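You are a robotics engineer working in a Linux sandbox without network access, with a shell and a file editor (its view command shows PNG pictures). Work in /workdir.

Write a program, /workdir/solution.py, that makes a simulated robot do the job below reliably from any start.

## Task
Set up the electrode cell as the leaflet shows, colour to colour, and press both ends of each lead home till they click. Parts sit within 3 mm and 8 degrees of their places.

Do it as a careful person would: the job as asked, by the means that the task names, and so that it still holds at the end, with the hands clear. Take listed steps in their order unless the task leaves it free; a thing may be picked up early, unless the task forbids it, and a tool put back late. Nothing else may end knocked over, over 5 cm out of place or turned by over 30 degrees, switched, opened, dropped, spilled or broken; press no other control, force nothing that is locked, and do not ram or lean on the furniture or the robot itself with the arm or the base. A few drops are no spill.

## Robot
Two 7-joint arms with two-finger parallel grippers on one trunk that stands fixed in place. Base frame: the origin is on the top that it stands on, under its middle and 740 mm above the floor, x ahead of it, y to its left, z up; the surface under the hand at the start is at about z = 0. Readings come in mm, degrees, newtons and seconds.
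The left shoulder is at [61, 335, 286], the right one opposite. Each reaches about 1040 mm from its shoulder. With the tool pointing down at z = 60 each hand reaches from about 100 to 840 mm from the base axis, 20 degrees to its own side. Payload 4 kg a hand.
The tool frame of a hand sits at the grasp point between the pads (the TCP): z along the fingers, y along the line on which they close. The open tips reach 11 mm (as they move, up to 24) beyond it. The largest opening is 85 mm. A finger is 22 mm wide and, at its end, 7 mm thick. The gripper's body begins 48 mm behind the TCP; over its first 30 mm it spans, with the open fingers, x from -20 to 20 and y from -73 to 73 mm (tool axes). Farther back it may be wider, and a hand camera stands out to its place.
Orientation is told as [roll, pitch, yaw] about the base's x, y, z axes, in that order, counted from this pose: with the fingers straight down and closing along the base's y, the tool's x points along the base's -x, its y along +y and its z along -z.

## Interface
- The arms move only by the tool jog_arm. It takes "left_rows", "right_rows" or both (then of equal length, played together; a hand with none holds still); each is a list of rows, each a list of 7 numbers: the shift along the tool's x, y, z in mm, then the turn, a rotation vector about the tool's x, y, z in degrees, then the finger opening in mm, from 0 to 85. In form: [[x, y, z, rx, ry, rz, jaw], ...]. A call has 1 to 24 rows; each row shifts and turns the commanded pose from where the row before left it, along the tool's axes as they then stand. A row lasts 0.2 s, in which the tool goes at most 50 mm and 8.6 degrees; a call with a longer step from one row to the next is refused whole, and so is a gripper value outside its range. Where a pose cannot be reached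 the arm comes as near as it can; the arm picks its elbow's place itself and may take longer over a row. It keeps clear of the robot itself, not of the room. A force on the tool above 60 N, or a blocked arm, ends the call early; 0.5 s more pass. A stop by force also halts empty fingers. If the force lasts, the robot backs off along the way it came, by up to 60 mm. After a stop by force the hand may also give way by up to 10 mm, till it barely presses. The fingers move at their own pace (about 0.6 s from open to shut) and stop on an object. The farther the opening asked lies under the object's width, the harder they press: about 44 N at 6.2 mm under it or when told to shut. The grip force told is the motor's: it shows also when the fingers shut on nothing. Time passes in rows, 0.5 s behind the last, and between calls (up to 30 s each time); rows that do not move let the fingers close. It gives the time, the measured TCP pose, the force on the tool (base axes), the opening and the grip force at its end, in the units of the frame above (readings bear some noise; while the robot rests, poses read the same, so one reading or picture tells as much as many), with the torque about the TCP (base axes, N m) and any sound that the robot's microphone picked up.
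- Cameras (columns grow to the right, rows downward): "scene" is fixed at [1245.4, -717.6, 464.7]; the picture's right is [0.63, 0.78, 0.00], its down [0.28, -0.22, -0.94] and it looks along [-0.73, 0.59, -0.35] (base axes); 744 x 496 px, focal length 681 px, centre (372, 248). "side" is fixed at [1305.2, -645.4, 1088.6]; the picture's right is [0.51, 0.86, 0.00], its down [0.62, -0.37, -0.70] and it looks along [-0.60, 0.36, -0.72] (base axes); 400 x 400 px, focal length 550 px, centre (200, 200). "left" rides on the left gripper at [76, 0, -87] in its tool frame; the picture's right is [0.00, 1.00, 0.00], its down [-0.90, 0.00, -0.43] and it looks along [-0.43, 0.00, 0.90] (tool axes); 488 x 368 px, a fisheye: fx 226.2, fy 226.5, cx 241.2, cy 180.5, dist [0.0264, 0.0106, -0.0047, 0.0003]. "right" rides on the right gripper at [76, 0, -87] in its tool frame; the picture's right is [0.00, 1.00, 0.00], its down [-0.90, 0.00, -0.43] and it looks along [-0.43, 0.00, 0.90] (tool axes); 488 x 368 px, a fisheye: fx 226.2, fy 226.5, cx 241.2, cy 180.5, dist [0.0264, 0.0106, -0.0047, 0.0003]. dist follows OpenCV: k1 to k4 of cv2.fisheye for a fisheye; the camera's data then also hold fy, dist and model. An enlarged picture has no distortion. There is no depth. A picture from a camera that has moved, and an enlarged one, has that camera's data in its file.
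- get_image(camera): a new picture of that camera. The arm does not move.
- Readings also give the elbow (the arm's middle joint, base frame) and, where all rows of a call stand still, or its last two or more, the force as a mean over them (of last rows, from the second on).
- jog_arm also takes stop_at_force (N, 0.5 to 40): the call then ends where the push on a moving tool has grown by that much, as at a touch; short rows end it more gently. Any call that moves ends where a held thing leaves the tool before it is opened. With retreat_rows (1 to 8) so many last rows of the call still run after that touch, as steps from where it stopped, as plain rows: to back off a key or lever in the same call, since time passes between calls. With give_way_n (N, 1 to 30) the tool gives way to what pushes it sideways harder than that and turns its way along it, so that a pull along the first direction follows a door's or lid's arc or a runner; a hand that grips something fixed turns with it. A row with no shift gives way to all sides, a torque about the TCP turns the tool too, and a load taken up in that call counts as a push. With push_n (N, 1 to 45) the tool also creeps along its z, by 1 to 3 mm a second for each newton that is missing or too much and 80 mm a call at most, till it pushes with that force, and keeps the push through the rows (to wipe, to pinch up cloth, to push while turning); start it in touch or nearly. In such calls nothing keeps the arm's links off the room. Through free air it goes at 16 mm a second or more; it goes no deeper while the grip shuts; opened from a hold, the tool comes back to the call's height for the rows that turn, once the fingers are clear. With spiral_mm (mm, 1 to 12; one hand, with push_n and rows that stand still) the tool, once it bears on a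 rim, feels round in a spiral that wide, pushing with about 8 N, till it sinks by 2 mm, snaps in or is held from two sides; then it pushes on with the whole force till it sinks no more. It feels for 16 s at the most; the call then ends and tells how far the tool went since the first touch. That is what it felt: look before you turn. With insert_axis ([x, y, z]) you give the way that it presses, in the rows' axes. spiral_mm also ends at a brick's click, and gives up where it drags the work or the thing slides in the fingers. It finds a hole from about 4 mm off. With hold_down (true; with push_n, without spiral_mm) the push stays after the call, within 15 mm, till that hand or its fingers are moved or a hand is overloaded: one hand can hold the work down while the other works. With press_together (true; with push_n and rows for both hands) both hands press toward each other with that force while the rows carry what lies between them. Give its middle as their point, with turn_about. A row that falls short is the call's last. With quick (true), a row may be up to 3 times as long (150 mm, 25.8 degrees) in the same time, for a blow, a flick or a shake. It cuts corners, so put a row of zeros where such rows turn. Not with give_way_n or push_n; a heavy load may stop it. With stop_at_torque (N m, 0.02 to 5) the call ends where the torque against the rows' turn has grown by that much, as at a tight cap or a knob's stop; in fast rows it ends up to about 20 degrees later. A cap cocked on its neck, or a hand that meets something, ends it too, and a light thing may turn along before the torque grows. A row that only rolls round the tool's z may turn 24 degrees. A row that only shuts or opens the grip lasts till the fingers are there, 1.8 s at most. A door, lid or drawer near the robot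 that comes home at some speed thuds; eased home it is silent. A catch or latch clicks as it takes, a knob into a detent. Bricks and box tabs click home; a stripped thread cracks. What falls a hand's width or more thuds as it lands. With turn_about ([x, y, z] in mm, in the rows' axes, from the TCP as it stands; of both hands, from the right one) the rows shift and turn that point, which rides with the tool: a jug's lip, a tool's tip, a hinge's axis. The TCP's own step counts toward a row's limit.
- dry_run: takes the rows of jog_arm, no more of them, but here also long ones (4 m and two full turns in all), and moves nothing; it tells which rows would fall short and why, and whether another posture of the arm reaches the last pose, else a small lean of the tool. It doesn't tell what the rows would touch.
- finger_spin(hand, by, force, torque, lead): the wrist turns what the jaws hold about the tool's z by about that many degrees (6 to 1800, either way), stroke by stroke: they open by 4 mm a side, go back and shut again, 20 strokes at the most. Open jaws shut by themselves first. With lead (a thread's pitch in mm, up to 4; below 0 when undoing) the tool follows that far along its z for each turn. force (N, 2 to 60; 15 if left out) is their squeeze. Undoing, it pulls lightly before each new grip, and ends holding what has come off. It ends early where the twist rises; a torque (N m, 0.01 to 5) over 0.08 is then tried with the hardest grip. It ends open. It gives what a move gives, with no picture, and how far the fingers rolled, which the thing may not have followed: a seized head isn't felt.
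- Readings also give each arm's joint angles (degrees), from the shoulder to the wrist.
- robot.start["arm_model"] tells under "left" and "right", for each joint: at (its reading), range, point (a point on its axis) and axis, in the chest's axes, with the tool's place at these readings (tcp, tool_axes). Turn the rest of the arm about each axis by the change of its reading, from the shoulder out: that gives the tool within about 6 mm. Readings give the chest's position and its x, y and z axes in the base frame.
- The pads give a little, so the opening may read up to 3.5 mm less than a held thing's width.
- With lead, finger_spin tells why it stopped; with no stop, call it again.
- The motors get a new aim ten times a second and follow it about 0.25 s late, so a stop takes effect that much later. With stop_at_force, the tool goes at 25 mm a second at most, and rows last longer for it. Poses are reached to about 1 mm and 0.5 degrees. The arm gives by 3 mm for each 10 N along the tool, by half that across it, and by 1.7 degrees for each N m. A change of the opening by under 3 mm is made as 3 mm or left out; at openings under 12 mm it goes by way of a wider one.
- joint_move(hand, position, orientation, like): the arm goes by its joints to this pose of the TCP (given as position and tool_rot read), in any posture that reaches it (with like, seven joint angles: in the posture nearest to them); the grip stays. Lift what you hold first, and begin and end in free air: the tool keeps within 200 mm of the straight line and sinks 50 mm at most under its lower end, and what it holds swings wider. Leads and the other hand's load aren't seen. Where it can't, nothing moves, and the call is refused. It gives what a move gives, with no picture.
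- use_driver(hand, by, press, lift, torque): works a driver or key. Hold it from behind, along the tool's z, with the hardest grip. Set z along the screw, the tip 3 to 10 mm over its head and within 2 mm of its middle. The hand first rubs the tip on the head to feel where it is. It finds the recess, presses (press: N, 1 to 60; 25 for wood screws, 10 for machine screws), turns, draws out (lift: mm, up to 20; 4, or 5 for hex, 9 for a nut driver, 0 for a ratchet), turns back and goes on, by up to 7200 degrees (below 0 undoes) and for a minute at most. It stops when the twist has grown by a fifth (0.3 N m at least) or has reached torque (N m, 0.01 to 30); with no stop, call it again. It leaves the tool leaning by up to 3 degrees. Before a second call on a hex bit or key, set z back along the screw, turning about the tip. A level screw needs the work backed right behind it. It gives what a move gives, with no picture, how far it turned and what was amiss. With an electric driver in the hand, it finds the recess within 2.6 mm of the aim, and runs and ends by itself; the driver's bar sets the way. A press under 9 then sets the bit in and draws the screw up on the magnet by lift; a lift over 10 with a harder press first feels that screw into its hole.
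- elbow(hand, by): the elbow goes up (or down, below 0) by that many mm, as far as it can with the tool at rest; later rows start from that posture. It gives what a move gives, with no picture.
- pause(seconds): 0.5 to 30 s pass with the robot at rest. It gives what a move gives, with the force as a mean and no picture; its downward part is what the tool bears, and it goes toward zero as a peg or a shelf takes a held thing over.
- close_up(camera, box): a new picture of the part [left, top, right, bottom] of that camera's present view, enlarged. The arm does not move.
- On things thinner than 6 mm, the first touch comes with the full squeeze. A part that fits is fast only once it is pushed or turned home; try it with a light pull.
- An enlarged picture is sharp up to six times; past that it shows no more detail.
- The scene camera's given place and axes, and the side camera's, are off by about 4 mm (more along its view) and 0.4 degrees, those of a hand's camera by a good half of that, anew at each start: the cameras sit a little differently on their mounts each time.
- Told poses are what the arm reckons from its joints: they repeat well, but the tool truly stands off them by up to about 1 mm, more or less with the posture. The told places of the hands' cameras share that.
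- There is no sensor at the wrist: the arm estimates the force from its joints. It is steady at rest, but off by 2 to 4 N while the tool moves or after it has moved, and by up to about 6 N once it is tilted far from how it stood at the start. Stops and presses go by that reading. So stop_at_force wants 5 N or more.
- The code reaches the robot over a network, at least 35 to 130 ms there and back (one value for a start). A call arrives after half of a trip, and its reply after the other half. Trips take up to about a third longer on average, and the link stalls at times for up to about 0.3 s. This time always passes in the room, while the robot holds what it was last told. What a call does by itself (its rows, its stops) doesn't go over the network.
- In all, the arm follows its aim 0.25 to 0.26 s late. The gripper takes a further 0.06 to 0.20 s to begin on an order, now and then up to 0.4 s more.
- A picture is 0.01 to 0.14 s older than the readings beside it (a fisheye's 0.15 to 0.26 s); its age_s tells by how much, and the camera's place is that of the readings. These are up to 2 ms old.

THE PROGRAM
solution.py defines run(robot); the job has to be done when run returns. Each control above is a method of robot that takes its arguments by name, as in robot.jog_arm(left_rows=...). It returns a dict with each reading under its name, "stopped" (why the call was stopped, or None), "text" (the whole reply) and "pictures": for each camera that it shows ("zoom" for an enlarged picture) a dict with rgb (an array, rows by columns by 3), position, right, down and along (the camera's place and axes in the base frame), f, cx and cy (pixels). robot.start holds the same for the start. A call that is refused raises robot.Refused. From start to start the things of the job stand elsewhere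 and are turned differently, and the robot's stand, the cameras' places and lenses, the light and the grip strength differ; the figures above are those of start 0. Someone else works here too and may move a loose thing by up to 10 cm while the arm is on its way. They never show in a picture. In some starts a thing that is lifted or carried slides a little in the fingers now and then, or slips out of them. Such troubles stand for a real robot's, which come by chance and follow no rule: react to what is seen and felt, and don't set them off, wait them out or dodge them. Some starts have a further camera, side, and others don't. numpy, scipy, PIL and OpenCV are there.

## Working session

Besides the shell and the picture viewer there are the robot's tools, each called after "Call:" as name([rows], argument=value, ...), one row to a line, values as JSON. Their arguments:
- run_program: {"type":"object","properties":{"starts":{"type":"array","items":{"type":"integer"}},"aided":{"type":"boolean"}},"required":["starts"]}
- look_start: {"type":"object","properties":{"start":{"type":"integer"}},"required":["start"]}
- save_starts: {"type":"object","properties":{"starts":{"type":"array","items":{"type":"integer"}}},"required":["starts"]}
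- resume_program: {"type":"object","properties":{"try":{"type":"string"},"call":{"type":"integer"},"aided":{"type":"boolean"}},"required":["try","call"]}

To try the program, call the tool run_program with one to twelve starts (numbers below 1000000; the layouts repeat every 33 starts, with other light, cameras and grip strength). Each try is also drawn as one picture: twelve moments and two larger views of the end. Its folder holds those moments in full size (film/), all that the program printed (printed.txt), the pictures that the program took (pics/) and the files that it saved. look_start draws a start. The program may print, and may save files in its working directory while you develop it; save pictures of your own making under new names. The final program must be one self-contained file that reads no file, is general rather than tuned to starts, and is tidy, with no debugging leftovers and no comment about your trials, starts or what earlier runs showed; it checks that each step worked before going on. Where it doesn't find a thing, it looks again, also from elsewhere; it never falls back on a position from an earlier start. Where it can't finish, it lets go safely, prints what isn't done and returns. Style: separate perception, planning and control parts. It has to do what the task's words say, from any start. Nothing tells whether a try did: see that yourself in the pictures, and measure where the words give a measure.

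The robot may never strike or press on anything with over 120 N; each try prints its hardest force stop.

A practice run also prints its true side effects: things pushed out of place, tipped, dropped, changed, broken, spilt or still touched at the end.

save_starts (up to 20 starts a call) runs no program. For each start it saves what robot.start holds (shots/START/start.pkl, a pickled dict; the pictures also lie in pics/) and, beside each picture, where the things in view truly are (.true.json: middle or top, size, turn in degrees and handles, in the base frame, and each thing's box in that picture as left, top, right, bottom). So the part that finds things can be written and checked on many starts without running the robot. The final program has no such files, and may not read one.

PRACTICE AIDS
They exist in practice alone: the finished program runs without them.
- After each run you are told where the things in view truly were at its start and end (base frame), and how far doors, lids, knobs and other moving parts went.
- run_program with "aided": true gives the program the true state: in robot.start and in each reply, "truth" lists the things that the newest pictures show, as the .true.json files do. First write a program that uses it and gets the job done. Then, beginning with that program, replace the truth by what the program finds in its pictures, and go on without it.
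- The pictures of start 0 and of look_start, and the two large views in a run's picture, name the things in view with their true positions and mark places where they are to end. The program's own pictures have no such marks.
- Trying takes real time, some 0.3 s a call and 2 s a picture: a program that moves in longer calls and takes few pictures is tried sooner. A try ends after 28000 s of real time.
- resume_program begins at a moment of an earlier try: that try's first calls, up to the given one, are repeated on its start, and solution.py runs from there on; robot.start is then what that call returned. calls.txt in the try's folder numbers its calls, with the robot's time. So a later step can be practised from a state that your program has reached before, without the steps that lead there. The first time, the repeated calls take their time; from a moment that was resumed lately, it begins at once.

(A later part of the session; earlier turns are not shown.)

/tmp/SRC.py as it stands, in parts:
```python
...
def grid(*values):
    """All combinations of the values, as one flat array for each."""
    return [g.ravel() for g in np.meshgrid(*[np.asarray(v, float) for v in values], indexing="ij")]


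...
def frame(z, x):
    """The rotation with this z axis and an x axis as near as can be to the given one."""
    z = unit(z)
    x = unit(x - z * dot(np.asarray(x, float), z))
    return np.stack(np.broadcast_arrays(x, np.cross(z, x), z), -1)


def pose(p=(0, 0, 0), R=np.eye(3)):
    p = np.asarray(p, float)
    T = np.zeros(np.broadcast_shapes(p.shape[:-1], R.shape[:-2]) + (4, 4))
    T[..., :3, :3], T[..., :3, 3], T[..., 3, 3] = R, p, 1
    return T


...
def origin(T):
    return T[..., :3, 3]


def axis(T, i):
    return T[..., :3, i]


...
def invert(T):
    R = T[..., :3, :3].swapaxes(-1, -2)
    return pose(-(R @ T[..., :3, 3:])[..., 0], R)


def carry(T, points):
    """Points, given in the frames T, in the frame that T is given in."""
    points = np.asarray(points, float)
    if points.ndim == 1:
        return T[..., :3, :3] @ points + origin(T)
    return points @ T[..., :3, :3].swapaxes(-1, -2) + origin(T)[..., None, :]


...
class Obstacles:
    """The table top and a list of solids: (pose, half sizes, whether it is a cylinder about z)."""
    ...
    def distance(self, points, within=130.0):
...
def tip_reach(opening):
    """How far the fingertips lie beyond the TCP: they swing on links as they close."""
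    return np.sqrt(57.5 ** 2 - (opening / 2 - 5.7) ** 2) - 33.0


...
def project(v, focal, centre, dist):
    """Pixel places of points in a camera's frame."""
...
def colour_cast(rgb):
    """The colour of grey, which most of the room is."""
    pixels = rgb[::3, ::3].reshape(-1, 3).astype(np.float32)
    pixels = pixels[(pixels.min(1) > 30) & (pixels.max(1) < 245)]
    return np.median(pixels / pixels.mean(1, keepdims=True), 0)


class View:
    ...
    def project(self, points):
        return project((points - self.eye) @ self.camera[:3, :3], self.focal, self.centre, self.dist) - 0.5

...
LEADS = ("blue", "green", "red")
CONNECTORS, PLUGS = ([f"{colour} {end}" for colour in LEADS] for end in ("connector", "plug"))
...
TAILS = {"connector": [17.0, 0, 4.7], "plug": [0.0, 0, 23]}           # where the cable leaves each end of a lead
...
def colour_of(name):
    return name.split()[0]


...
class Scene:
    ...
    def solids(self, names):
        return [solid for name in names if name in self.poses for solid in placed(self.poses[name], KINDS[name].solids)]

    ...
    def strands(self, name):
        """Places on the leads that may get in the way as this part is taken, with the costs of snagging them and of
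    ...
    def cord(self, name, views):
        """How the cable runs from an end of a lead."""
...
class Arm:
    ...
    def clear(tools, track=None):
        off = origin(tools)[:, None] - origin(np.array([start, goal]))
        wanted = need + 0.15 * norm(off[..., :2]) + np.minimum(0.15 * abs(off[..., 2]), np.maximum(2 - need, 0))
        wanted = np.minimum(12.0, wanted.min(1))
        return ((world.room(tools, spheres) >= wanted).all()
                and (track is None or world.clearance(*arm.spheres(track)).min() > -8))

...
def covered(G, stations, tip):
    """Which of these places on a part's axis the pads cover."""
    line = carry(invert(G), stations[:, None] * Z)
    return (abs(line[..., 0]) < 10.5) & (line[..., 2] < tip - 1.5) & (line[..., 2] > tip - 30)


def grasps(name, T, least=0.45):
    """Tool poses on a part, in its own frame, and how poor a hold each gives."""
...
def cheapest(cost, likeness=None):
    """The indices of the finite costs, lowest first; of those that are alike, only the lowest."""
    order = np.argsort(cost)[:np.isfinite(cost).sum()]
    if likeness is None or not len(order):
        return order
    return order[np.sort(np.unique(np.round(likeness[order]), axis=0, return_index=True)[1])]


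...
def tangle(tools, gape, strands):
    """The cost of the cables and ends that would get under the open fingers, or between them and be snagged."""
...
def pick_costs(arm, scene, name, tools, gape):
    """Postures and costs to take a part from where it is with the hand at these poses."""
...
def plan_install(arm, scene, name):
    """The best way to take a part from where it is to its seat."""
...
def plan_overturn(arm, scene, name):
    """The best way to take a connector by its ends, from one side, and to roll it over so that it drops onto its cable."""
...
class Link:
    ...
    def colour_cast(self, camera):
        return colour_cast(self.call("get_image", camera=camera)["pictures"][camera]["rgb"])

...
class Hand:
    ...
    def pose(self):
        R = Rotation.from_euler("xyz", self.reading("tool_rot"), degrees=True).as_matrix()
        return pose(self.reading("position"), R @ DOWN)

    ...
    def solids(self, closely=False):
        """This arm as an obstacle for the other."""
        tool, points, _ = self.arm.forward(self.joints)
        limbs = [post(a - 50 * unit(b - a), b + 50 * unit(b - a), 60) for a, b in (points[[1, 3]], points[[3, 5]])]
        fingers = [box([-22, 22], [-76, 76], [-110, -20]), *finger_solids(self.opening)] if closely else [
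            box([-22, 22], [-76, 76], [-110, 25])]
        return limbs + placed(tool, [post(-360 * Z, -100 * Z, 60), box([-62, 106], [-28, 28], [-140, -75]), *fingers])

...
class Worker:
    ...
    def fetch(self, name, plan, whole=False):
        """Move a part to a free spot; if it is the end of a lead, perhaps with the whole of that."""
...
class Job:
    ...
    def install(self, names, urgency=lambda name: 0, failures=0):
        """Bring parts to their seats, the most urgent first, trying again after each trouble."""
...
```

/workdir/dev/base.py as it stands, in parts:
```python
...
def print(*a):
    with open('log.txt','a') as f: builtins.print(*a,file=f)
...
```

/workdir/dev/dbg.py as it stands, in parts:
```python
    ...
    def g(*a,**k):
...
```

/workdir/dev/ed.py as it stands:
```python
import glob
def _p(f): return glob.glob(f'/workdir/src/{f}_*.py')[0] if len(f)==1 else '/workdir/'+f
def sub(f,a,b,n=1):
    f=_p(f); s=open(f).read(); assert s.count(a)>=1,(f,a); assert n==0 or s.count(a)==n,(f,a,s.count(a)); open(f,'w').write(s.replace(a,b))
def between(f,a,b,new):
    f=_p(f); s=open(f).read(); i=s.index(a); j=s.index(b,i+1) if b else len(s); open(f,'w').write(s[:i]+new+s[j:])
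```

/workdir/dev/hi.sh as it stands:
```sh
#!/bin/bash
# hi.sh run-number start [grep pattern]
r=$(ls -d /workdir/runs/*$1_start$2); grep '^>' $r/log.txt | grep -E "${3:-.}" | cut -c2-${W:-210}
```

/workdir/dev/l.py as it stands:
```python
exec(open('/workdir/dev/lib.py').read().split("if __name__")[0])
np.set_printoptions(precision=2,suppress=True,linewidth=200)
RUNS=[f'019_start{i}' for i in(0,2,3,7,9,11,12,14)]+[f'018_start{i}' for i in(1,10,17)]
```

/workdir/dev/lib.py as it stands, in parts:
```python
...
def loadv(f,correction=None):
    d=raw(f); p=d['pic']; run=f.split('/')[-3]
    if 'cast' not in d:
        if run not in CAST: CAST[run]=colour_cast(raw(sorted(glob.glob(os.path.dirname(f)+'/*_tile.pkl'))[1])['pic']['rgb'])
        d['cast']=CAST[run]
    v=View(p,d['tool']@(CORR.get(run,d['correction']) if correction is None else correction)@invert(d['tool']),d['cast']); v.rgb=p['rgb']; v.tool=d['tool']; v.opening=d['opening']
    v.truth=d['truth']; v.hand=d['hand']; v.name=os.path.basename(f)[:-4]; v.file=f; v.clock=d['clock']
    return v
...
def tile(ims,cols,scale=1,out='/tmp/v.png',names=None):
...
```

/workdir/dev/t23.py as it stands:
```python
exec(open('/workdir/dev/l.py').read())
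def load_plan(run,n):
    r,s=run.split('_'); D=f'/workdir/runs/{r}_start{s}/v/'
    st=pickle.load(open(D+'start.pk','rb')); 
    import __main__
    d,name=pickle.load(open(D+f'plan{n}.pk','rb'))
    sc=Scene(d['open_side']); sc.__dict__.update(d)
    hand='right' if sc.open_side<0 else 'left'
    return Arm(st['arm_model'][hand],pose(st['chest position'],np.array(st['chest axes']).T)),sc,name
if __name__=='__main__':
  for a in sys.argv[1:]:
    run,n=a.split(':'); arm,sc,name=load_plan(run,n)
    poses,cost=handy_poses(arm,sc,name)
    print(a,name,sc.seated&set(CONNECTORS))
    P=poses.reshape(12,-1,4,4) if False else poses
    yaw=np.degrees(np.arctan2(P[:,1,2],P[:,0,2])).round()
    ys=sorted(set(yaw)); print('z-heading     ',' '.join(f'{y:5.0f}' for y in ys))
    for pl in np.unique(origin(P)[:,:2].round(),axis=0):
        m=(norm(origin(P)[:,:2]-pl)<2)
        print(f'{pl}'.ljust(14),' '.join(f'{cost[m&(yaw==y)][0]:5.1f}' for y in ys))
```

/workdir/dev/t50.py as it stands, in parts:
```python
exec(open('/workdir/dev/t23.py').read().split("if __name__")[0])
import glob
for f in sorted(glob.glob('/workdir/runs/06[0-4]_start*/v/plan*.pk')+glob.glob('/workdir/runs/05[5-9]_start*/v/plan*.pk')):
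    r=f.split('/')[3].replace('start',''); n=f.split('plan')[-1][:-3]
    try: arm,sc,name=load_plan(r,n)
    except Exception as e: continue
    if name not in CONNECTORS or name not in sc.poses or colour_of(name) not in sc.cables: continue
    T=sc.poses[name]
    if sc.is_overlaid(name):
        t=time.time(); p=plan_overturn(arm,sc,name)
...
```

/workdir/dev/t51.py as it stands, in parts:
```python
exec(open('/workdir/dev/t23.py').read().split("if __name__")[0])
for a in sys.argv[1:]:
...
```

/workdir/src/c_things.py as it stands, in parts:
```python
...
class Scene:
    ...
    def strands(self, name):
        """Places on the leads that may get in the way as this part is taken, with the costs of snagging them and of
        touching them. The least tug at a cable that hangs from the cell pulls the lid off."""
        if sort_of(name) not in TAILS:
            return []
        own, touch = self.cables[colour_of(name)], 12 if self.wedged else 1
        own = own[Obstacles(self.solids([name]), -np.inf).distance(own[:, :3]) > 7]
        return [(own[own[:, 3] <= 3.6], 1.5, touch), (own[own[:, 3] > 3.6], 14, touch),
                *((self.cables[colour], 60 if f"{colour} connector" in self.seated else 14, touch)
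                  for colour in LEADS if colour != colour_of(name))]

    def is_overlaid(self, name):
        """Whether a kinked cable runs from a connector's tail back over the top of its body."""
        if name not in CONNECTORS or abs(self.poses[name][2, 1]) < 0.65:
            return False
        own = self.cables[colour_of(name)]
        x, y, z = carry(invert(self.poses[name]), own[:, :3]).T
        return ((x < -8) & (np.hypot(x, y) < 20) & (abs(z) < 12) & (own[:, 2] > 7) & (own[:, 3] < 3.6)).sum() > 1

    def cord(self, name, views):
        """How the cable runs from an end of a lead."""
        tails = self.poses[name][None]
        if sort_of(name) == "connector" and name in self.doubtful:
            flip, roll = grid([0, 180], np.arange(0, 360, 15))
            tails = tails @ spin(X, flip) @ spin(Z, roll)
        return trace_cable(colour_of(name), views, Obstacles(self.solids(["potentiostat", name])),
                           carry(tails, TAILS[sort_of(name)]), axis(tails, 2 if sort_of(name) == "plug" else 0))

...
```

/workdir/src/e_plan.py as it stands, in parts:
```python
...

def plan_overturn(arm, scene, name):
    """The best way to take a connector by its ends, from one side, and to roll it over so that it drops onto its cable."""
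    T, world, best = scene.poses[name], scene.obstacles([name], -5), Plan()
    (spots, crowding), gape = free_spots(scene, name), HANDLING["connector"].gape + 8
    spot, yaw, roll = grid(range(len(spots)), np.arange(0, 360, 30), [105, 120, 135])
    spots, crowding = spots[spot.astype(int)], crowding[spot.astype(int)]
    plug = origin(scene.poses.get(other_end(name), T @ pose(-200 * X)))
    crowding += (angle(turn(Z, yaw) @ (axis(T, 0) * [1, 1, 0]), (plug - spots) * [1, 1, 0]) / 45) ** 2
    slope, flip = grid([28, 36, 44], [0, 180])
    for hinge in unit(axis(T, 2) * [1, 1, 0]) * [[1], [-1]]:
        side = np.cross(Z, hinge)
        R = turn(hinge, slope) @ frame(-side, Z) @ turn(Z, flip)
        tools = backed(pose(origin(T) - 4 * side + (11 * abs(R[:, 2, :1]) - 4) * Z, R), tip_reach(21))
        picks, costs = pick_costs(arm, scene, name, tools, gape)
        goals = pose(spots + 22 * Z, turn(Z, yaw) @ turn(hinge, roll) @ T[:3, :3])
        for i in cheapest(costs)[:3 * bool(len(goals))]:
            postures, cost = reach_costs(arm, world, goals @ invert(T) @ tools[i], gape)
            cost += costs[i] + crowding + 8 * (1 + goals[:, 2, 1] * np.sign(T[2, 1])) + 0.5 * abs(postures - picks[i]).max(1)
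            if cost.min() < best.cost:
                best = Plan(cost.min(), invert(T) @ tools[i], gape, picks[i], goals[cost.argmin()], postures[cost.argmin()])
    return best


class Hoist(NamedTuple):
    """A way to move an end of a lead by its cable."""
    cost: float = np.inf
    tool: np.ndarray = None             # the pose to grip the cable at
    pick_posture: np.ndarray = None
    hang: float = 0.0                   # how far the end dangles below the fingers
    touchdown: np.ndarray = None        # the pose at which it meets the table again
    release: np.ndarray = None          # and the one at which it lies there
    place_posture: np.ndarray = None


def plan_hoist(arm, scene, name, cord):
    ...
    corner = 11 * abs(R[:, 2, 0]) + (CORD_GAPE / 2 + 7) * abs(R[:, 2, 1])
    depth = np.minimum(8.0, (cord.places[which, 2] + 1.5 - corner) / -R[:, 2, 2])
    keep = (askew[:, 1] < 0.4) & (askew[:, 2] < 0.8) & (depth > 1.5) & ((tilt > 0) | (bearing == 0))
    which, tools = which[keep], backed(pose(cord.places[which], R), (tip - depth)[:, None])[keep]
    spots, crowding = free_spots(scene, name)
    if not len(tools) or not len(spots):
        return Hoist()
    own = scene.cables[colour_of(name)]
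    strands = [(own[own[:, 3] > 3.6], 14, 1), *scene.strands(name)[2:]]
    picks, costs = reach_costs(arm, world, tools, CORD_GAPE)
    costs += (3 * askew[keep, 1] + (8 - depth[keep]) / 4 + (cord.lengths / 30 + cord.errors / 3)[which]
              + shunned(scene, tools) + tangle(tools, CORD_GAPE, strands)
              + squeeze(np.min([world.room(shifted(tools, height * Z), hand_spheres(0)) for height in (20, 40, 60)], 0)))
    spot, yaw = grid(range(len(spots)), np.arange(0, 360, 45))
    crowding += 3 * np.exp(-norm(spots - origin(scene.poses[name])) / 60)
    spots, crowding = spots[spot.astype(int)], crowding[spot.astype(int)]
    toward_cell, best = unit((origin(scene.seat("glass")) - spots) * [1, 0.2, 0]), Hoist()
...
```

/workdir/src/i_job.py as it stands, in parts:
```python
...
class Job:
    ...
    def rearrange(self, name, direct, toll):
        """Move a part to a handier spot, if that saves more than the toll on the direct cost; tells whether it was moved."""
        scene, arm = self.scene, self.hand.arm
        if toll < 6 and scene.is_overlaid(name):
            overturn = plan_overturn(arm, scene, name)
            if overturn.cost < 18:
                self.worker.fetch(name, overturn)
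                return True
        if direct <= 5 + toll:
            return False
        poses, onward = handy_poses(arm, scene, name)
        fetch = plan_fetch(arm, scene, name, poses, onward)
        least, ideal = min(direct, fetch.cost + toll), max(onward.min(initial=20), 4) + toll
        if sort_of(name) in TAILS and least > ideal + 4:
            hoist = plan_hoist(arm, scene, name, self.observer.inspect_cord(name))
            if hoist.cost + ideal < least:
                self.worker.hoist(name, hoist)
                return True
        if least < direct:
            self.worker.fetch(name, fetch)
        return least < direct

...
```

```bash
cd /workdir && python3 - <<'EOF'
exec(open('/workdir/dev/ed.py').read())
sub('e','grid([28, 36, 44], [0, 180])','grid([28, 36, 44, 52, 60], [0, 180])')
sub('e','np.arange(0, 360, 30), [105, 120, 135])','np.arange(0, 360, 30), [90, 105, 120, 135])')
sub('e','for i in cheapest(costs)[:3 * bool(len(goals))]:','for i in cheapest(costs + slope / 5)[:3 * bool(len(goals))]:')
EOF
python3 dev/t50.py | cut -c1-170 | grep -v 055_86; cat > /tmp/s.py <<'EOF'
def go(job):
    S=job.scene; job.helper.hand.cast=job.hand.link.colour_cast(job.helper.hand.name)
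    S.lifted|=set(LEADS); S.misses.clear(); LIMIT[0]=COUNT[0]+170
    job.install(['red connector'])
EOF
python3 dev/res.py 060_115 1174 /tmp/s.py
```

```text
055_82 645 red connector tail [-0.66  0.63 -0.41] axis [-0.62 -0.77 -0.16] cost 8.7 doubt False 1.0s (array([ 0.57,  0.29, -0.77]), array([ 700., -257.,   22.]))
055_82 673 red connector tail [-0.46  0.75 -0.47] axis [-0.74 -0.62 -0.27] cost 8.0 doubt False 1.8s (array([ 0.44,  0.54, -0.72]), array([ 700., -257.,   22.]))
060_115 1141 red connector tail [ 0.95  0.09 -0.3 ] axis [ 0.1  -1.   -0.01] cost 10.1 doubt False 0.9s (array([ 0.22,  0.48, -0.85]), array([ 703., -256.,   22.]))
060_115 1174 red connector tail [ 0.88  0.11 -0.45] axis [ 0.16 -0.98  0.07] cost 10.6 doubt False 0.9s (array([ 0.13,  0.44, -0.89]), array([ 703., -256.,   22.]))
060_115 1203 red connector tail [ 0.9   0.08 -0.43] axis [ 0.13 -0.99  0.07] cost 9.6 doubt False 0.9s (array([ 0.13,  0.41, -0.9 ]), array([ 703., -256.,   22.]))
060_115 1288 red connector tail [-0.14 -0.92 -0.36] axis [-0.99  0.09  0.15] cost 14.7 doubt False 1.5s (array([ 0.37,  0.02, -0.93]), array([ 703., -331.,   22.]))
060_115 1321 red connector tail [ 0.14 -0.93 -0.34] axis [-0.99 -0.14  0.  ] cost 16.0 doubt False 0.8s (array([0.03, 0.08, 1.  ]), array([ 463., -297.,   22.]))
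060_115 1351 red connector tail [ 0.1  -0.98 -0.19] axis [-0.97 -0.13  0.19] cost 14.9 doubt False 1.2s (array([ 0.01, -0.08,  1.  ]), array([ 463., -297.,   22.]))
060_115 1380 red connector tail [ 0.59 -0.73 -0.34] axis [-0.79 -0.61 -0.05] cost 11.3 doubt False 1.5s (array([ 0.31, -0.15, -0.94]), array([ 703., -331.,   22.]))
060_115 786 green connector tail [-0.46 -0.8  -0.39] axis [-0.87  0.49  0.  ] cost 18.2 doubt False 1.4s (array([-0.2 ,  0.33, -0.92]), array([ 343., -298.,   22.]))
060_115 880 red connector tail [ 0.6  -0.79 -0.13] axis [-0.79 -0.61  0.07] cost 12.0 doubt False 1.6s (array([ 0.14,  0.36, -0.92]), array([ 703., -296.,   22.]))
060_115 918 red connector tail [ 0.73 -0.63 -0.26] axis [-0.62 -0.77  0.13] cost 12.6 doubt False 1.5s (array([ 0.  ,  0.26, -0.97]), array([ 703., -296.,   22.]))
060_116 519 red connector tail [-0.73 -0.68  0.03] axis [-0.68  0.73 -0.05] cost 22.2 doubt False 1.0s (array([-0.21, -0.19,  0.96]), array([ 641., -258.,   22.]))
060_125 444 blue connector tail [-0.16  0.96  0.24] axis [-0.99 -0.16 -0.01] cost 11.5 doubt False 1.9s (array([-0.17, -0.45,  0.88]), array([ 458., -298.,   22.]))
060_126 891 red connector tail [ 0.82 -0.43 -0.38] axis [-0.44 -0.89  0.06] cost inf doubt False 0.0s False
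060_130 419 green connector tail [-0.95 -0.03 -0.31] axis [ 0.02 -1.    0.05] cost 16.2 doubt False 0.9s (array([0.06, 0.02, 1.  ]), array([ 701., -298.,   22.]))
060_130 447 green connector tail [-0.91 -0.32 -0.25] axis [ 0.32 -0.95  0.03] cost 13.8 doubt False 1.5s (array([-0.18,  0.17, -0.97]), array([ 341., -259.,   22.]))
060_130 475 green connector tail [-0.93  0.31 -0.21] axis [-0.32 -0.94  0.05] cost inf doubt False 0.0s False
060_130 504 green connector tail [-0.97  0.08  0.22] axis [-0.07 -1.    0.06] cost inf doubt False 0.0s False
060_130 531 green connector tail [0.05 0.99 0.11] axis [-1.    0.05  0.02] cost 12.0 doubt False 1.8s (array([-0.15,  0.01, -0.99]), array([ 341., -259.,   22.]))
060_130 748 green connector tail [ 0.38  0.91 -0.16] axis [-0.81  0.24 -0.54] cost 12.1 doubt False 1.0s (array([-0.42,  0.02, -0.91]), array([ 341., -259.,   22.]))
```

Call:
resume_program(try="060_start115", call=1174, aided=true)

```text
start 115: the program ran to its end; ended at 2215 s after 174 calls; force stops 0; side effects: none; picture: runs/065_start115/film.png
truly, at the start (base frame, mm): glass cell middle [276.0, -17.0, 30.0], turned 99.0 degrees; stirring magnet middle [428.0, 7.0, 6.0], turned 158.0 degrees; cell lid middle [478.0, -284.0, 11.0], turned 48.0 degrees; green electrode middle [267.0, -226.0, 51.0], turned 9.0 degrees; red electrode middle [188.0, -239.0, 51.0], turned 9.0 degrees; blue electrode middle [306.0, -219.0, 51.0], turned 9.0 degrees; yellow gas tube middle [227.0, -232.0, 52.0], turned 9.0 degrees; green connector middle [622.0, -16.0, 8.0], turned 152.0 degrees; green plug middle [714.0, -291.0, 6.0], turned -109.0 degrees; red connector middle [587.0, -324.0, 7.0], turned -156.0 degrees; red plug middle [811.0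, -239.0, 6.0], turned 118.0 degrees; blue connector middle [481.0, 6.0, 8.0], turned 51.0 degrees; blue plug middle [733.0, -85.0, 6.0], turned 82.0 degrees; leaflet middle [480.0, 166.0, 133.0], turned -7.0 degrees; potentiostat middle [530.0, -118.0, 56.0], turned 0.0 degrees; blue lead middle [648.0, -50.0, 5.0]
truly, at the end (base frame, mm): glass cell middle [457.0, -119.0, 65.0], turned 109.0 degrees; stirring magnet middle [456.0, -119.0, 45.0], turned 125.0 degrees; cell lid middle [457.0, -108.0, 98.0], turned -1.0 degrees; green electrode middle [444.0, -133.0, 106.0], turned 75.0 degrees; red electrode middle [470.0, -133.0, 106.0], turned -104.0 degrees; blue electrode middle [471.0, -106.0, 106.0], turned -23.0 degrees; yellow gas tube middle [444.0, -106.0, 107.0], turned -79.0 degrees; green connector middle [441.0, -135.0, 148.0], turned -146.0 degrees; green plug middle [369.0, -364.0, 6.0], turned 117.0 degrees; red connector middle [590.0, -340.0, 6.0], turned 125.0 degrees; red plug middle [493.0, -278.0, 8.0], turned -14.0 degrees; blue connector middle [472.0, -103.0, 148.0], turned 66.0 degrees; blue plug middle [403.0, -280.0, 6.0], turned 144.0 degrees; blue lead middle [421.0, -140.0, 65.0]; green lead middle [468.0, -240.0, 48.0]; potentiostat middle [531.0, -122.0, 56.0], turned -2.0 degrees
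EXC RuntimeError('dev limit')
```

```bash
cd /workdir; dev/hi.sh 065 115 | cut -c1-170 | head -60; cat dev/cr.py | head -30
```

```text
      ends ['red connector', 'red plug']  [26, 158, 238]
      ends ['red connector', 'red plug']  [26, 158, 238]
 #1189 inspect_end red connector = True [ 579.8 -255.4    6.1]z[0.15, -0.99, -0.02]y9.1 d[-3.   3.  -0.7] true#1189 [581, -255, 6] y10 t90 cpu11
 #1189 plan_install red connector = Plan(11.7 tilt -30 G[-5.  15.4 11.5] to [ 467.4 -130.5  147.2]z[-0.0, -0.01, 1.0]y-139.3) 
 #1189 plan_overturn red connector = Plan(9.8 tilt 142 G[-17.2  17.5  -0.5] to [ 703.3 -330.7   22. ]z[0.39, 0.92, 0.01]y-22.1) 
      share 0.47
   #1193 refine red connector = True [ 579.9 -254.3    6.2]z[0.15, -0.99, -0.02]y9.2 d[0.1 1.  0. ] true#1193 [581, -255, 6] y10 t90 
  #1198 take red connector  
   #1208 let_go red connector  [ 703.3 -330.4   20.1]z[0.38, 0.92, 0.01]y-21.9  true#1208 [693, -353, 8] y78 t90 
  #1208 put_down red connector  
 #1208 fetch red connector  
      ends ['red connector'] {'red connector'} [0, 0, 150]
      ends ['red connector']  [0, 0, 150]
 #1220 inspect_end red connector = True [ 693.9 -356.3    7.6]z[0.97, -0.25, 0.05]y75.7 d[ -9.4 -25.9 -12.5] true#1220 [693, -353, 8] y78 t90 cpu5
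 #1220 plan_install red connector = Plan(8.7 tilt 75 G[-0.4 21.  -4.9] to [ 467.4 -130.5  147.2]z[-0.0, -0.01, 1.0]y-139.3) 
 #1220 plan_overturn red connector = Plan(9.7 tilt 62 G[-17.8  16.8   0.8] to [ 583.3 -331.4   22. ]z[0.66, 0.75, -0.01]y-44.1) 
      share 0.69
   #1225 refine red connector = True [ 693.6 -356.8    7.7]z[0.97, -0.24, 0.05]y76.2 d[-0.3 -0.5  0. ] true#1225 [693, -353, 8] y78 t90 
  #1230 take red connector  
   #1240 let_go red connector  [ 583.1 -330.9   21.2]z[0.66, 0.75, -0.01]y-43.2  true#1240 [591, -340, 6] y126 t90 
  #1240 put_down red connector  
 #1240 fetch red connector  
      ends ['red connector', 'red plug']  [0, 122, 262]
 #1250 inspect_end red connector = True [ 595.  -343.4    7.4]z[0.81, 0.58, -0.13]y127.2 d[ 11.9 -12.5 -13.8] true#1250 [591, -340, 6] y126 t90 cpu5
 #1250 plan_install red connector = Plan(10.8 tilt 75 G[-4.5 20.4 -4.9] to [ 467.4 -130.5  147.2]z[-0.0, -0.01, 1.0]y-149.3) 
      share 0.58
  #1255 refine red connector = True [ 594.  -342.9    7.4]z[0.81, 0.57, -0.13]y127.1 d[-0.9  0.5  0. ] true#1255 [591, -340, 6] y126 t90 
 #1259 take red connector TROUBLE something is under the fingers true#1259 [590, -340, 6] y125 t88
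#1259 attempt red connector TROUBLE something is under the fingers true#1259 [590, -340, 6] y125 t88
      share 0.37
      share 0.37
      share 0.37
 #1271 check red connector = False [ 594.  -342.9    7.4]z[0.81, 0.57, -0.13]y127.1  true#1271 [590, -340, 6] y125 t88 
      ends ['red connector', 'red plug']  [0, 27, 251]
      ends ['red connector', 'red plug']  [0, 27, 251]
 #1283 inspect_end red connector = True [ 594.2 -343.1    7.6]z[0.79, 0.61, -0.02]y128.1 d[ 0.2 -0.2  0.2] true#1283 [590, -340, 6] y125 t88 cpu10
 #1283 plan_install red connector = Plan(10.4 tilt -90 G[-11.   19.7   9.5] to [ 467.4 -130.5  147.2]z[-0.0, -0.01, 1.0]y160.7) 
 #1283 plan_overturn red connector = Plan(8.8 tilt 142 G[-17.5  17.1  -0.5] to [ 702.8 -255.7   22. ]z[-0.6, 0.8, 0.01]y37.0) 
     no route right [ 672.4 -179.3  389.1] [ 623.5 -381.    76.8]
  #1285 take red connector TROUBLE the hand finds no way true#1285 [590, -340, 6] y125 t88
 #1285 fetch red connector TROUBLE the hand finds no way true#1285 [590, -340, 6] y125 t88
#1285 attempt red connector TROUBLE the hand finds no way true#1285 [590, -340, 6] y125 t88
      share 0.37
      share 0.37
      share 0.36
 #1297 check red connector = False [ 594.2 -343.1    7.6]z[0.79, 0.61, -0.02]y128.1  true#1297 [590, -340, 6] y125 t88 
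      ends ['red connector', 'red plug']  [0, 30, 268]
      ends ['red connector', 'red plug']  [0, 30, 268]
 #1309 inspect_end red connector = True [ 594.  -342.9    7.6]z[0.79, 0.62, -0.01]y128.5 d[-0.1  0.2  0. ] true#1309 [590, -340, 6] y125 t88 cpu10
 #1309 plan_install red connector = Plan(10.1 tilt -90 G[-11.7  19.    9.5] to [ 467.4 -130.5  147.2]z[-0.0, -0.01, 1.0]y160.7) cpu4
 #1309 plan_overturn red connector = Plan(8.6 tilt 142 G[-18.2  16.4  -0.3] to [ 702.8 -255.7   22. ]z[-0.61, 0.79, 0.0]y37.7) 
     no route right [ 672.3 -178.3  389.6] [ 623.6 -380.6   76.8]
  #1311 take red connector TROUBLE the hand finds no way true#1311 [590, -340, 6] y125 t88
 #1311 fetch red connector TROUBLE the hand finds no way true#1311 [590, -340, 6] y125 t88
#1311 attempt red connector TROUBLE the hand finds no way true#1311 [590, -340, 6] y125 t88
      share 0.37
      share 0.37
      share 0.37
 #1323 check red connector = False [ 594.  -342.9    7.6]z[0.79, 0.62, -0.01]y128.5  true#1323 [590, -340, 6] y125 t88 
      ends ['red connector', 'red plug']  [0, 30, 255]
# cr.py cols run_start:colour-end:n1,n2,...  : crops round the true place of an end, in the dumps at or just before these calls
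exec(open('/workdir/dev/l.py').read())
ims=[];names=[];R=float(os.environ.get('R',36))
for a in sys.argv[2:]:
    run,name,ns=a.split(':'); name=name.replace('-',' '); name+=' connector' if ' ' not in name else ''
    F=sorted(glob.glob(f'/workdir/runs/{run.replace("_","_start")}/v/v0*.pkl')+glob.glob(f'/workdir/runs/{run.replace("_","_start")}/v/v1*.pkl'))
    for n in ns.split(','):
        f=[f for f in F if int(os.path.basename(f)[1:5])<=int(n)][-1]; v=loadv(f); t=raw(f)['truth'][name]
        p=np.array(t['centre'],float); x,y=v.project(p); k=v.focal[0]/norm(p-v.eye)*R
        M=np.array([[k/110,0,x-k],[0,k/110,y-k]]); ims.append(cv2.warpAffine(v.rgb,M,(220,220),flags=cv2.WARP_INVERSE_MAP|cv2.INTER_CUBIC)); names.append(f"{run[4:]} {os.path.basename(f)[1:5]} t{t['tilt']}")
tile(ims,int(sys.argv[1]),1,names=names)
```

```bash
cd /workdir && ls runs/065_start115/v | head -60 | tr '\n' ' '; R=45 python3 dev/cr.py 5 065_115:red:1186,1189,1193,1214,1217,1220,1225,1246,1250,1255
```

```text
plan1189.pk plan1220.pk plan1250.pk plan1283.pk plan1309.pk plan1335.pk route1285.pk route1311.pk route1337.pk start.pk v1180_inspect_end-red-connector.pkl v1183_inspect_end-red-connector.pkl v1186_inspect_end-red-connector.pkl v1189_inspect_end-red-connector.pkl v1193_refine-red-connector.pkl v1211_inspect_end-red-connector.pkl v1214_inspect_end-red-connector.pkl v1217_inspect_end-red-connector.pkl v1220_inspect_end-red-connector.pkl v1225_refine-red-connector.pkl v1244_inspect_end-red-connector.pkl v1247_inspect_end-red-connector.pkl v1250_inspect_end-red-connector.pkl v1255_refine-red-connector.pkl v1262_check-red-connector.pkl v1263_farcheck-red-connector.pkl v1266_check-red-connector.pkl v1267_farcheck-red-connector.pkl v1270_check-red-connector.pkl v1271_farcheck-red-connector.pkl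 v1274_inspect_end-red-connector.pkl v1277_inspect_end-red-connector.pkl v1280_inspect_end-red-connector.pkl v1283_inspect_end-red-connector.pkl v1288_check-red-connector.pkl v1289_farcheck-red-connector.pkl v1292_check-red-connector.pkl v1293_farcheck-red-connector.pkl v1296_check-red-connector.pkl v1297_farcheck-red-connector.pkl v1300_inspect_end-red-connector.pkl v1303_inspect_end-red-connector.pkl v1306_inspect_end-red-connector.pkl v1309_inspect_end-red-connector.pkl v1314_check-red-connector.pkl v1315_farcheck-red-connector.pkl v1318_check-red-connector.pkl v1319_farcheck-red-connector.pkl v1322_check-red-connector.pkl v1323_farcheck-red-connector.pkl v1326_inspect_end-red-connector.pkl v1329_inspect_end-red-connector.pkl v1332_inspect_end-red-connector.pkl v1335_inspect_end-red-connector.pkl v1340_check-red-connector.pkl v1341_farcheck-red-connector.pkl v1344_check-red-connector.pkl v1345_farcheck-red-connector.pkl v1348_check-red-connector.pkl 
```

View /tmp/v.png

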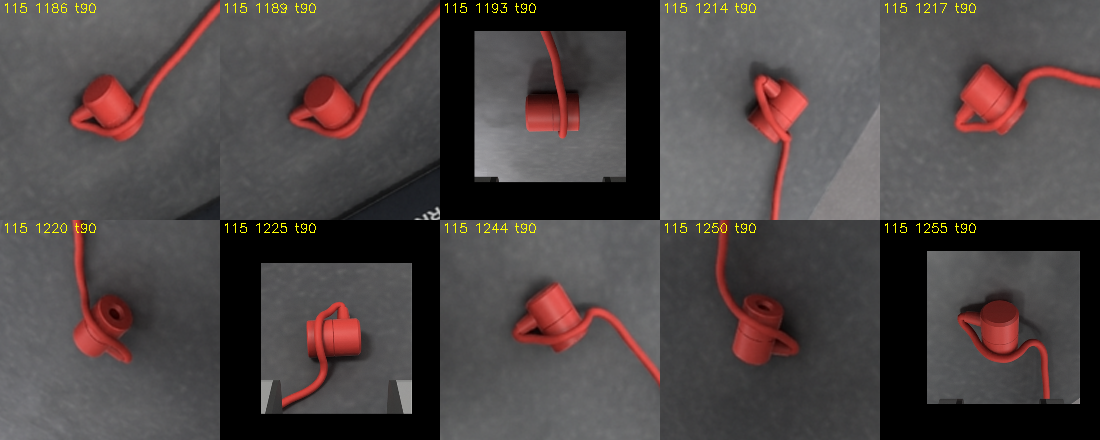

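```bash
cd /workdir && cat > dev/t52.py <<'EOF'
exec(open('/workdir/dev/t23.py').read().split("if __name__")[0])
ims=[];names=[]
for a in sys.argv[1:]:
    run,n=a.split(':'); arm,sc,name=load_plan(run,n); T=sc.poses[name]
    F=frame(axis(T,2),np.cross(Z,axis(T,2))*np.sign(T[2,1])); L=pose(origin(T),F)
    own=sc.cables[colour_of(name)]; p=carry(invert(L),own[:,:3]); im=np.full((240,240,3),255,np.uint8); k=3.5
    P=lambda x,z:(int(120+k*x),int(120-k*z))
    cv2.rectangle(im,P(-7.5,10.5),P(7.5,-10.5),(0,0,0),1); t=carry(invert(L)@T,TAILS['connector']); cv2.line(im,P(7,4.7),P(t[0],t[2]),(0,0,0),3)
    for q,o in zip(p,own):
        h=np.clip(o[2]/18,0,1); cv2.circle(im,P(q[0],q[2]),int(o[3]*1.2),(int(255*h),0,int(255*(1-h))),1 if o[3]>3.6 else -1)
    ims.append(im); names.append(a[1:])
    D=f'/workdir/runs/{run.replace("_","_start")}/v/'; fs=sorted(glob.glob(D+'v*_refine*.pkl')); f=[f for f in fs if int(n)<=int(os.path.basename(f)[1:5])<int(n)+9]
    if f:
        v=loadv(f[0]); g=np.stack(np.meshgrid((np.arange(240)-120)/k,[0.],(120-np.arange(240))/k,indexing='xy'),-1)[0].transpose(1,0,2)
        uv=v.project(carry(L,g.reshape(-1,3))).reshape(240,240,2).astype(np.float32); ims.append(cv2.remap(v.rgb,uv[...,0],uv[...,1],1))
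    else: ims.append(im*0)
    names.append('')
tile(ims,6,1,names=names)
EOF
python3 dev/t52.py 065_115:1189 065_115:1220 065_115:1250 060_115:880 060_115:1288 060_115:1380 060_125:444 060_130:419 060_130:531 055_82:645 055_86:663 060_116:519
```

```text
(no output)
```

View /tmp/v.png

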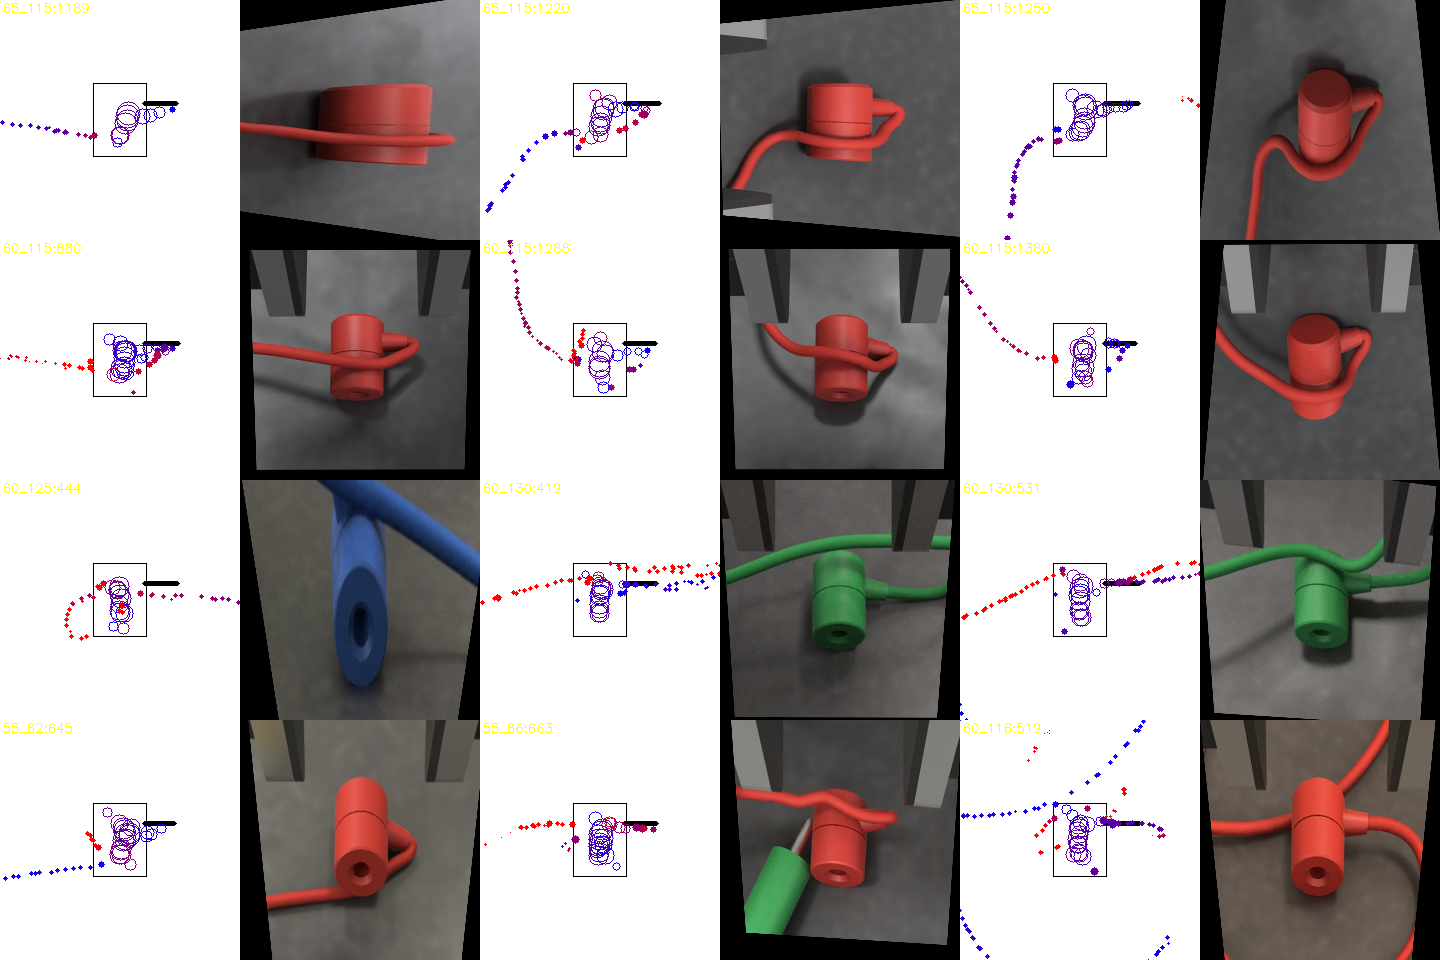

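```bash
cd /workdir && python3 - <<'EOF'
exec(open('/workdir/dev/ed.py').read())
between('e','def plan_overturn','class Hoist','')
sub('i','''        if toll < 6 and scene.is_overlaid(name):
            overturn = plan_overturn(arm, scene, name)
            if overturn.cost < 18:
                self.worker.fetch(name, overturn)
                return True
''','')
between('c','''        own, touch = self.cables[colour_of(name)], 12 if''','    def cord(self','''        own, touch = self.cables[colour_of(name)], 12 if self.wedged else 1
        apart, thick = Obstacles(self.solids([name]), -np.inf).distance(own[:, :3]), own[:, 3] > 3.6
        arch = ~thick & (apart > 0.5) & (apart < 16) & (own[:, 2] > 5) & self.is_overlaid(name)
        return [(own[arch], 1.5, 10), (own[~thick & ~arch & (apart > 7)], 1.5, touch), (own[thick & (apart > 7)], 14, touch),
                *((self.cables[colour], 60 if f"{colour} connector" in self.seated else 14, touch)
                  for colour in LEADS if colour != colour_of(name))]

    def is_overlaid(self, name):
        """Whether a kinked cable runs from a connector's tail back over its body."""
        own = self.cables[colour_of(name)]
        x, y, z = carry(invert(self.poses[name]), own[:, :3]).T
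        return name in CONNECTORS and ((x < -8) & (np.hypot(x, y) < 20) & (abs(z) < 12) & (own[:, 2] > 7) & (own[:, 3] < 3.6)).sum() > 1

''')
sub('e','*scene.strands(name)[2:]]','*scene.strands(name)[3:]]')
EOF
cat > dev/t53.py <<'EOF'
exec(open('/workdir/dev/t23.py').read().split("if __name__")[0])
for a in sys.argv[1:]:
    run,n=a.split(':'); arm,sc,name=load_plan(run,n); T=sc.poses[name]; sc.misses=[]
    p=plan_install(arm,sc,name); s=f'{a} ov {sc.is_overlaid(name)} tail {axis(T,0)[2]:.2f} cost {p.cost:.1f}'
    if p.grasp is not None:
        G=p.grasp; st=np.arange(-10.25,10.5,.5); c=st[covered(G,st,tip_reach(15))]
        s+=f' tilt {np.degrees(np.arctan2(G[2,0],-G[2,2])):.0f} G{origin(G)} covers {c.min()}..{c.max()} roll {np.degrees(np.arcsin((T@G)[2,1])):.0f} tangle {tangle((T@G)[None],22,sc.strands(name))}'
        G2,h=grasps(name,T); c2=pick_costs(arm,sc,name,T@G2,22)[1]+h; i=c2.argmin(); c=st[covered(G2[i],st,tip_reach(15))]; s+=f' | best pick {c2[i]:.1f} {c.min()}..{c.max()}'
    print(s)
EOF
python3 dev/t53.py 065_115:1189 065_115:1220 065_115:1250 060_115:880 060_115:1174 060_115:1288 060_115:1380 060_125:444 060_130:419 060_130:531 055_82:645 055_86:663 060_116:519; python3 -c "
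exec(open('/workdir/dev/l.py').read()); print([tip_reach(w) for w in (0,15,22,30)])"; grep -n "def hand_spheres" -A22 src/d_motion.py
```

```text
065_115:1189 ov True tail -0.31 cost 14.7 tilt -90 G[-10.64  20.    13.5 ] covers 3.25..10.25 roll 10 tangle [0.] | best pick 6.6 3.25..10.25
065_115:1220 ov True tail -0.02 cost 18.7 tilt 75 G[-0.4  21.   -4.87] covers -10.25..0.25 roll -0 tangle [11.] | best pick 12.9 -10.25..-0.25
065_115:1250 ov False tail -0.21 cost 10.8 tilt 75 G[-4.48 20.36 -4.91] covers -10.25..0.25 roll 0 tangle [3.] | best pick 4.4 -10.25..0.25
060_115:880 ov True tail -0.13 cost 20.4 tilt -75 G[-2.76 20.83 -4.87] covers -10.25..0.25 roll -0 tangle [13.] | best pick 14.7 -10.25..0.25
060_115:1174 ov True tail -0.45 cost 13.6 tilt -90 G[-13.19  17.43  13.5 ] covers 3.25..10.25 roll 10 tangle [0.] | best pick 5.5 2.75..10.25
060_115:1288 ov True tail -0.36 cost 19.7 tilt -75 G[-7.71 19.54 -4.87] covers -10.25..0.25 roll 0 tangle [11.5] | best pick 12.6 -10.25..0.25
060_115:1380 ov True tail -0.34 cost 15.4 tilt -90 G[-10.99  18.9  -14.5 ] covers -10.25..-4.25 roll 10 tangle [1.5] | best pick 7.0 -10.25..-4.25
060_125:444 ov True tail 0.24 cost inf
060_130:419 ov True tail -0.31 cost 20.3 tilt -90 G[ -6.32 -19.03 -12.5 ] covers -10.25..-2.25 roll 0 tangle [0.] | best pick 3.7 -10.25..-2.25
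060_130:531 ov True tail 0.11 cost 14.9 tilt -90 G[  6.25 -21.69 -14.5 ] covers -10.25..-4.25 roll 10 tangle [0.] | best pick 6.9 -10.25..-4.25
055_82:645 ov True tail -0.41 cost 7.5 tilt -90 G[-12.74 -18.42  -8.5 ] covers -10.25..1.75 roll -10 tangle [1.5] | best pick 2.9 -10.25..0.25
055_86:663 ov True tail 0.31 cost 77.8 tilt -90 G[ 10.66 -20.04 -12.5 ] covers -10.25..-2.25 roll 10 tangle [70.] | best pick 75.1 -10.25..-0.25
060_116:519 ov True tail 0.03 cost 13.9 tilt -90 G[ -3.22  21.64 -14.5 ] covers -10.25..-4.25 roll 10 tangle [1.5] | best pick 5.8 -10.25..-3.25
[np.float64(24.216780755299403), np.float64(24.471819181230032), np.float64(24.255218102807014), np.float64(23.74292907490765)]
122:def hand_spheres(opening, load=None):
123-    """Spheres that cover gripper, camera, wrist and what is held: centres (tool frame), radii."""
124-    face, tip = opening / 2, tip_reach(opening)
125-    knuckle, corner = (face + 7.5, tip - 44.5), (face + 25.5, tip - 51)
126-    crank = np.array([55.2, -63.5]) + opening / 85 * np.array([6.9, -23.8])
127-    rows = []
128-    for start, end, count, xs, radius in [
129-            ((face + 3.5, tip - 3.5), (face + 3.5, tip - 34), 6, (-7.5, 0, 7.5), 3.5),
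130-            ((face + 9.5, tip - 10.5), (face + 9.5, tip - 38), 5, (-3, 3), 4.2),
131-            (knuckle, corner, 3, (-7, 7), 9), (corner, crank, 4, (-6, 6), 11),
132-            (crank, (30.6, -83.5), 2, (0,), 17), (knuckle, (13.2, -77.5), 3, (-12, 12), 10)]:
133-        for y, z in np.linspace(start, end, count):
134-            rows += [(x, side * y, z, radius) for x in xs for side in (-1, 1)]
135-    rows += [(0, y, -82, 25) for y in (-20, 20)] + [(0, 0, z, 49) for z in (-122, -150)]
136-    rows += [(0, 0, z, 58) for z in (-190, -230, -270, -310)]
137-    rows += [(-41, y, z, 20) for y in (-7, 7) for z in (-99, -113)] + [(79, 0, -102, 27), (52, 0, -115, 22)]
138-    rows = np.array(rows) if load is None else np.r_[rows, load]
139-    return rows[:, :3], rows[:, 3]
140-
141-
142-def swing(A, B, s, long_way):
143-    """Rotations between those of two poses: the tool's z swings over while it rolls evenly."""
144-    hinge, degrees = unit(np.cross(axis(A, 2), axis(B, 2))), angle(axis(A, 2), axis(B, 2))
```

```bash
cd /workdir && python3 - <<'EOF'
exec(open('/workdir/dev/ed.py').read())
sub('c','''        own = self.cables[colour_of(name)]
        x, y, z = carry(invert(self.poses[name]), own[:, :3]).T
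        return name in CONNECTORS and ((x''','''        if name not in CONNECTORS:
            return False
        own = self.cables[colour_of(name)]
        x, y, z = carry(invert(self.poses[name]), own[:, :3]).T
        return ((x''')
sub('i','''        scene, arm = self.scene, self.hand.arm
        if direct <= 5 + toll:''','''        scene, arm = self.scene, self.hand.arm
        toll += 8 * scene.is_overlaid(name)               # it would be as hard to take anywhere
        if direct <= 5 + toll:''')
EOF
sed -i 's/COUNT\[0\]+170/COUNT[0]+130/' /tmp/s.py; python3 dev/res.py 060_115 1174 /tmp/s.py
```

```text
(no output)
```

Call:
resume_program(try="060_start115", call=1174, aided=true)

```text
start 115: the program ran to its end; ended at 2040 s after 88 calls; force stops 0; side effects: none; picture: runs/066_start115/film.png
truly, at the start (base frame, mm): glass cell middle [276.0, -17.0, 30.0], turned 99.0 degrees; stirring magnet middle [428.0, 7.0, 6.0], turned 158.0 degrees; cell lid middle [478.0, -284.0, 11.0], turned 48.0 degrees; green electrode middle [267.0, -226.0, 51.0], turned 9.0 degrees; red electrode middle [188.0, -239.0, 51.0], turned 9.0 degrees; blue electrode middle [306.0, -219.0, 51.0], turned 9.0 degrees; yellow gas tube middle [227.0, -232.0, 52.0], turned 9.0 degrees; green connector middle [622.0, -16.0, 8.0], turned 152.0 degrees; green plug middle [714.0, -291.0, 6.0], turned -109.0 degrees; red connector middle [587.0, -324.0, 7.0], turned -156.0 degrees; red plug middle [811.0, -239.0, 6.0], turned 118.0 degrees; blue connector middle [481.0, 6.0, 8.0], turned 51.0 degrees; blue plug middle [733.0, -85.0, 6.0], turned 82.0 degrees; leaflet middle [480.0, 166.0, 133.0], turned -7.0 degrees; potentiostat middle [530.0,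 -118.0, 56.0], turned 0.0 degrees; blue lead middle [648.0, -50.0, 5.0]
truly, at the end (base frame, mm): glass cell middle [457.0, -119.0, 65.0], turned 109.0 degrees; stirring magnet middle [456.0, -119.0, 45.0], turned 125.0 degrees; cell lid middle [457.0, -108.0, 98.0], turned -1.0 degrees; green electrode middle [444.0, -132.0, 106.0], turned 76.0 degrees; red electrode middle [471.0, -133.0, 106.0], turned -104.0 degrees; blue electrode middle [471.0, -106.0, 106.0], turned -22.0 degrees; yellow gas tube middle [444.0, -106.0, 107.0], turned -79.0 degrees; green connector middle [441.0, -134.0, 148.0], turned -146.0 degrees; green plug middle [370.0, -361.0, 6.0], turned 129.0 degrees; red connector middle [468.0, -132.0, 148.0], turned 154.0 degrees; red plug middle [594.0, -321.0, 6.0], turned 93.0 degrees; blue connector middle [472.0, -103.0, 148.0], turned 67.0 degrees; blue plug middle [403.0, -280.0, 6.0], turned 144.0 degrees; blue lead middle [420.0, -141.0, 66.0]; red lead middle [508.0, -203.0, 51.0]; green lead middle [468.0, -230.0, 55.0]
```

```bash
cd /workdir; dev/hi.sh 066 115 | grep -v "share\|ends" | cut -c1-170 | head -60
```

```text
 #1189 inspect_end red connector = True [ 579.7 -255.4    6.4]z[0.15, -0.99, -0.02]y9.0 d[-3.1  3.  -0.4] true#1189 [581, -255, 6] y10 t90 cpu10
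 #1189 plan_install red connector = Plan(17.4 tilt -90 G[-11.2  19.6  13.5] to [ 467.4 -130.5  147.2]z[-0.0, -0.01, 1.0]y160.7) cpu3
 #1189 plan_fetch red connector = Plan(5.9 tilt 0 G[-7.5 20.7  3.4] to [ 582.8 -256.4    7.5]z[0.15, -0.99, 0.0]y8.6) 
   #1194 refine red connector = True [ 579.2 -254.7    6.5]z[0.16, -0.99, -0.02]y9.6 d[-0.5  0.7  0.1] true#1194 [581, -255, 6] y10 t90 
  #1199 take red connector  
   #1208 let_go red connector  [ 583.1 -255.9    6.7]z[0.15, -0.99, -0.0]y8.5  true#1208 [585, -256, 6] y8 t90 
  #1208 put_down red connector  
 #1208 fetch red connector  
 #1217 inspect_end red connector = True [ 584.  -256.6    6.4]z[0.09, -0.99, 0.07]y3.1 d[ 0.9 -0.7 -0.3] true#1217 [585, -256, 6] y8 t90 
 #1217 plan_install red connector = Plan(15.2 tilt -90 G[-12.   18.3  13.5] to [ 467.4 -130.5  147.2]z[-0.0, -0.01, 1.0]y160.7) 
  #1222 refine red connector = True [ 583.7 -256.6    6.4]z[0.1, -0.99, 0.07]y4.2 d[-0.4 -0.   0. ] true#1222 [585, -256, 6] y8 t90 
 #1227 take red connector  
 #1232 lay_out red connector  
  #1239 sight red connector = [12.7  1.8 23.9]z[-1.0, 0.0, 0.0]y89.8 
   sight moved [-0.2  1.8 -0.1] 0deg err [-0.9  0.5] true tilt 2 believed 0
     press [-0.2  0.2  0. ] 3.6:0 2.7:1 2.0:2 1.3:4 0.0:5 -0.4:7
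     press [-0.5  0.1 -0. ] 10.9:7 9.7:10 8.9:12 5.1:10!
  #1257 let_go red connector  [ 467.4 -130.5  148.5]z[-0.0, -0.01, 1.0]y160.9  true#1257 [468, -132, 148] y154 t1 
 #1257 insert red connector = True 
 #1258 park   
 #1262 check red connector = True [ 468.8 -130.7  146.6]z[-0.0, -0.02, 1.0]y160.9 d[ 1.4 -0.1 -1.9] true#1262 [468, -132, 148] y154 t1 
#1262 attempt red connector  cpu24
 end cpu 25 clock 2039.4
```

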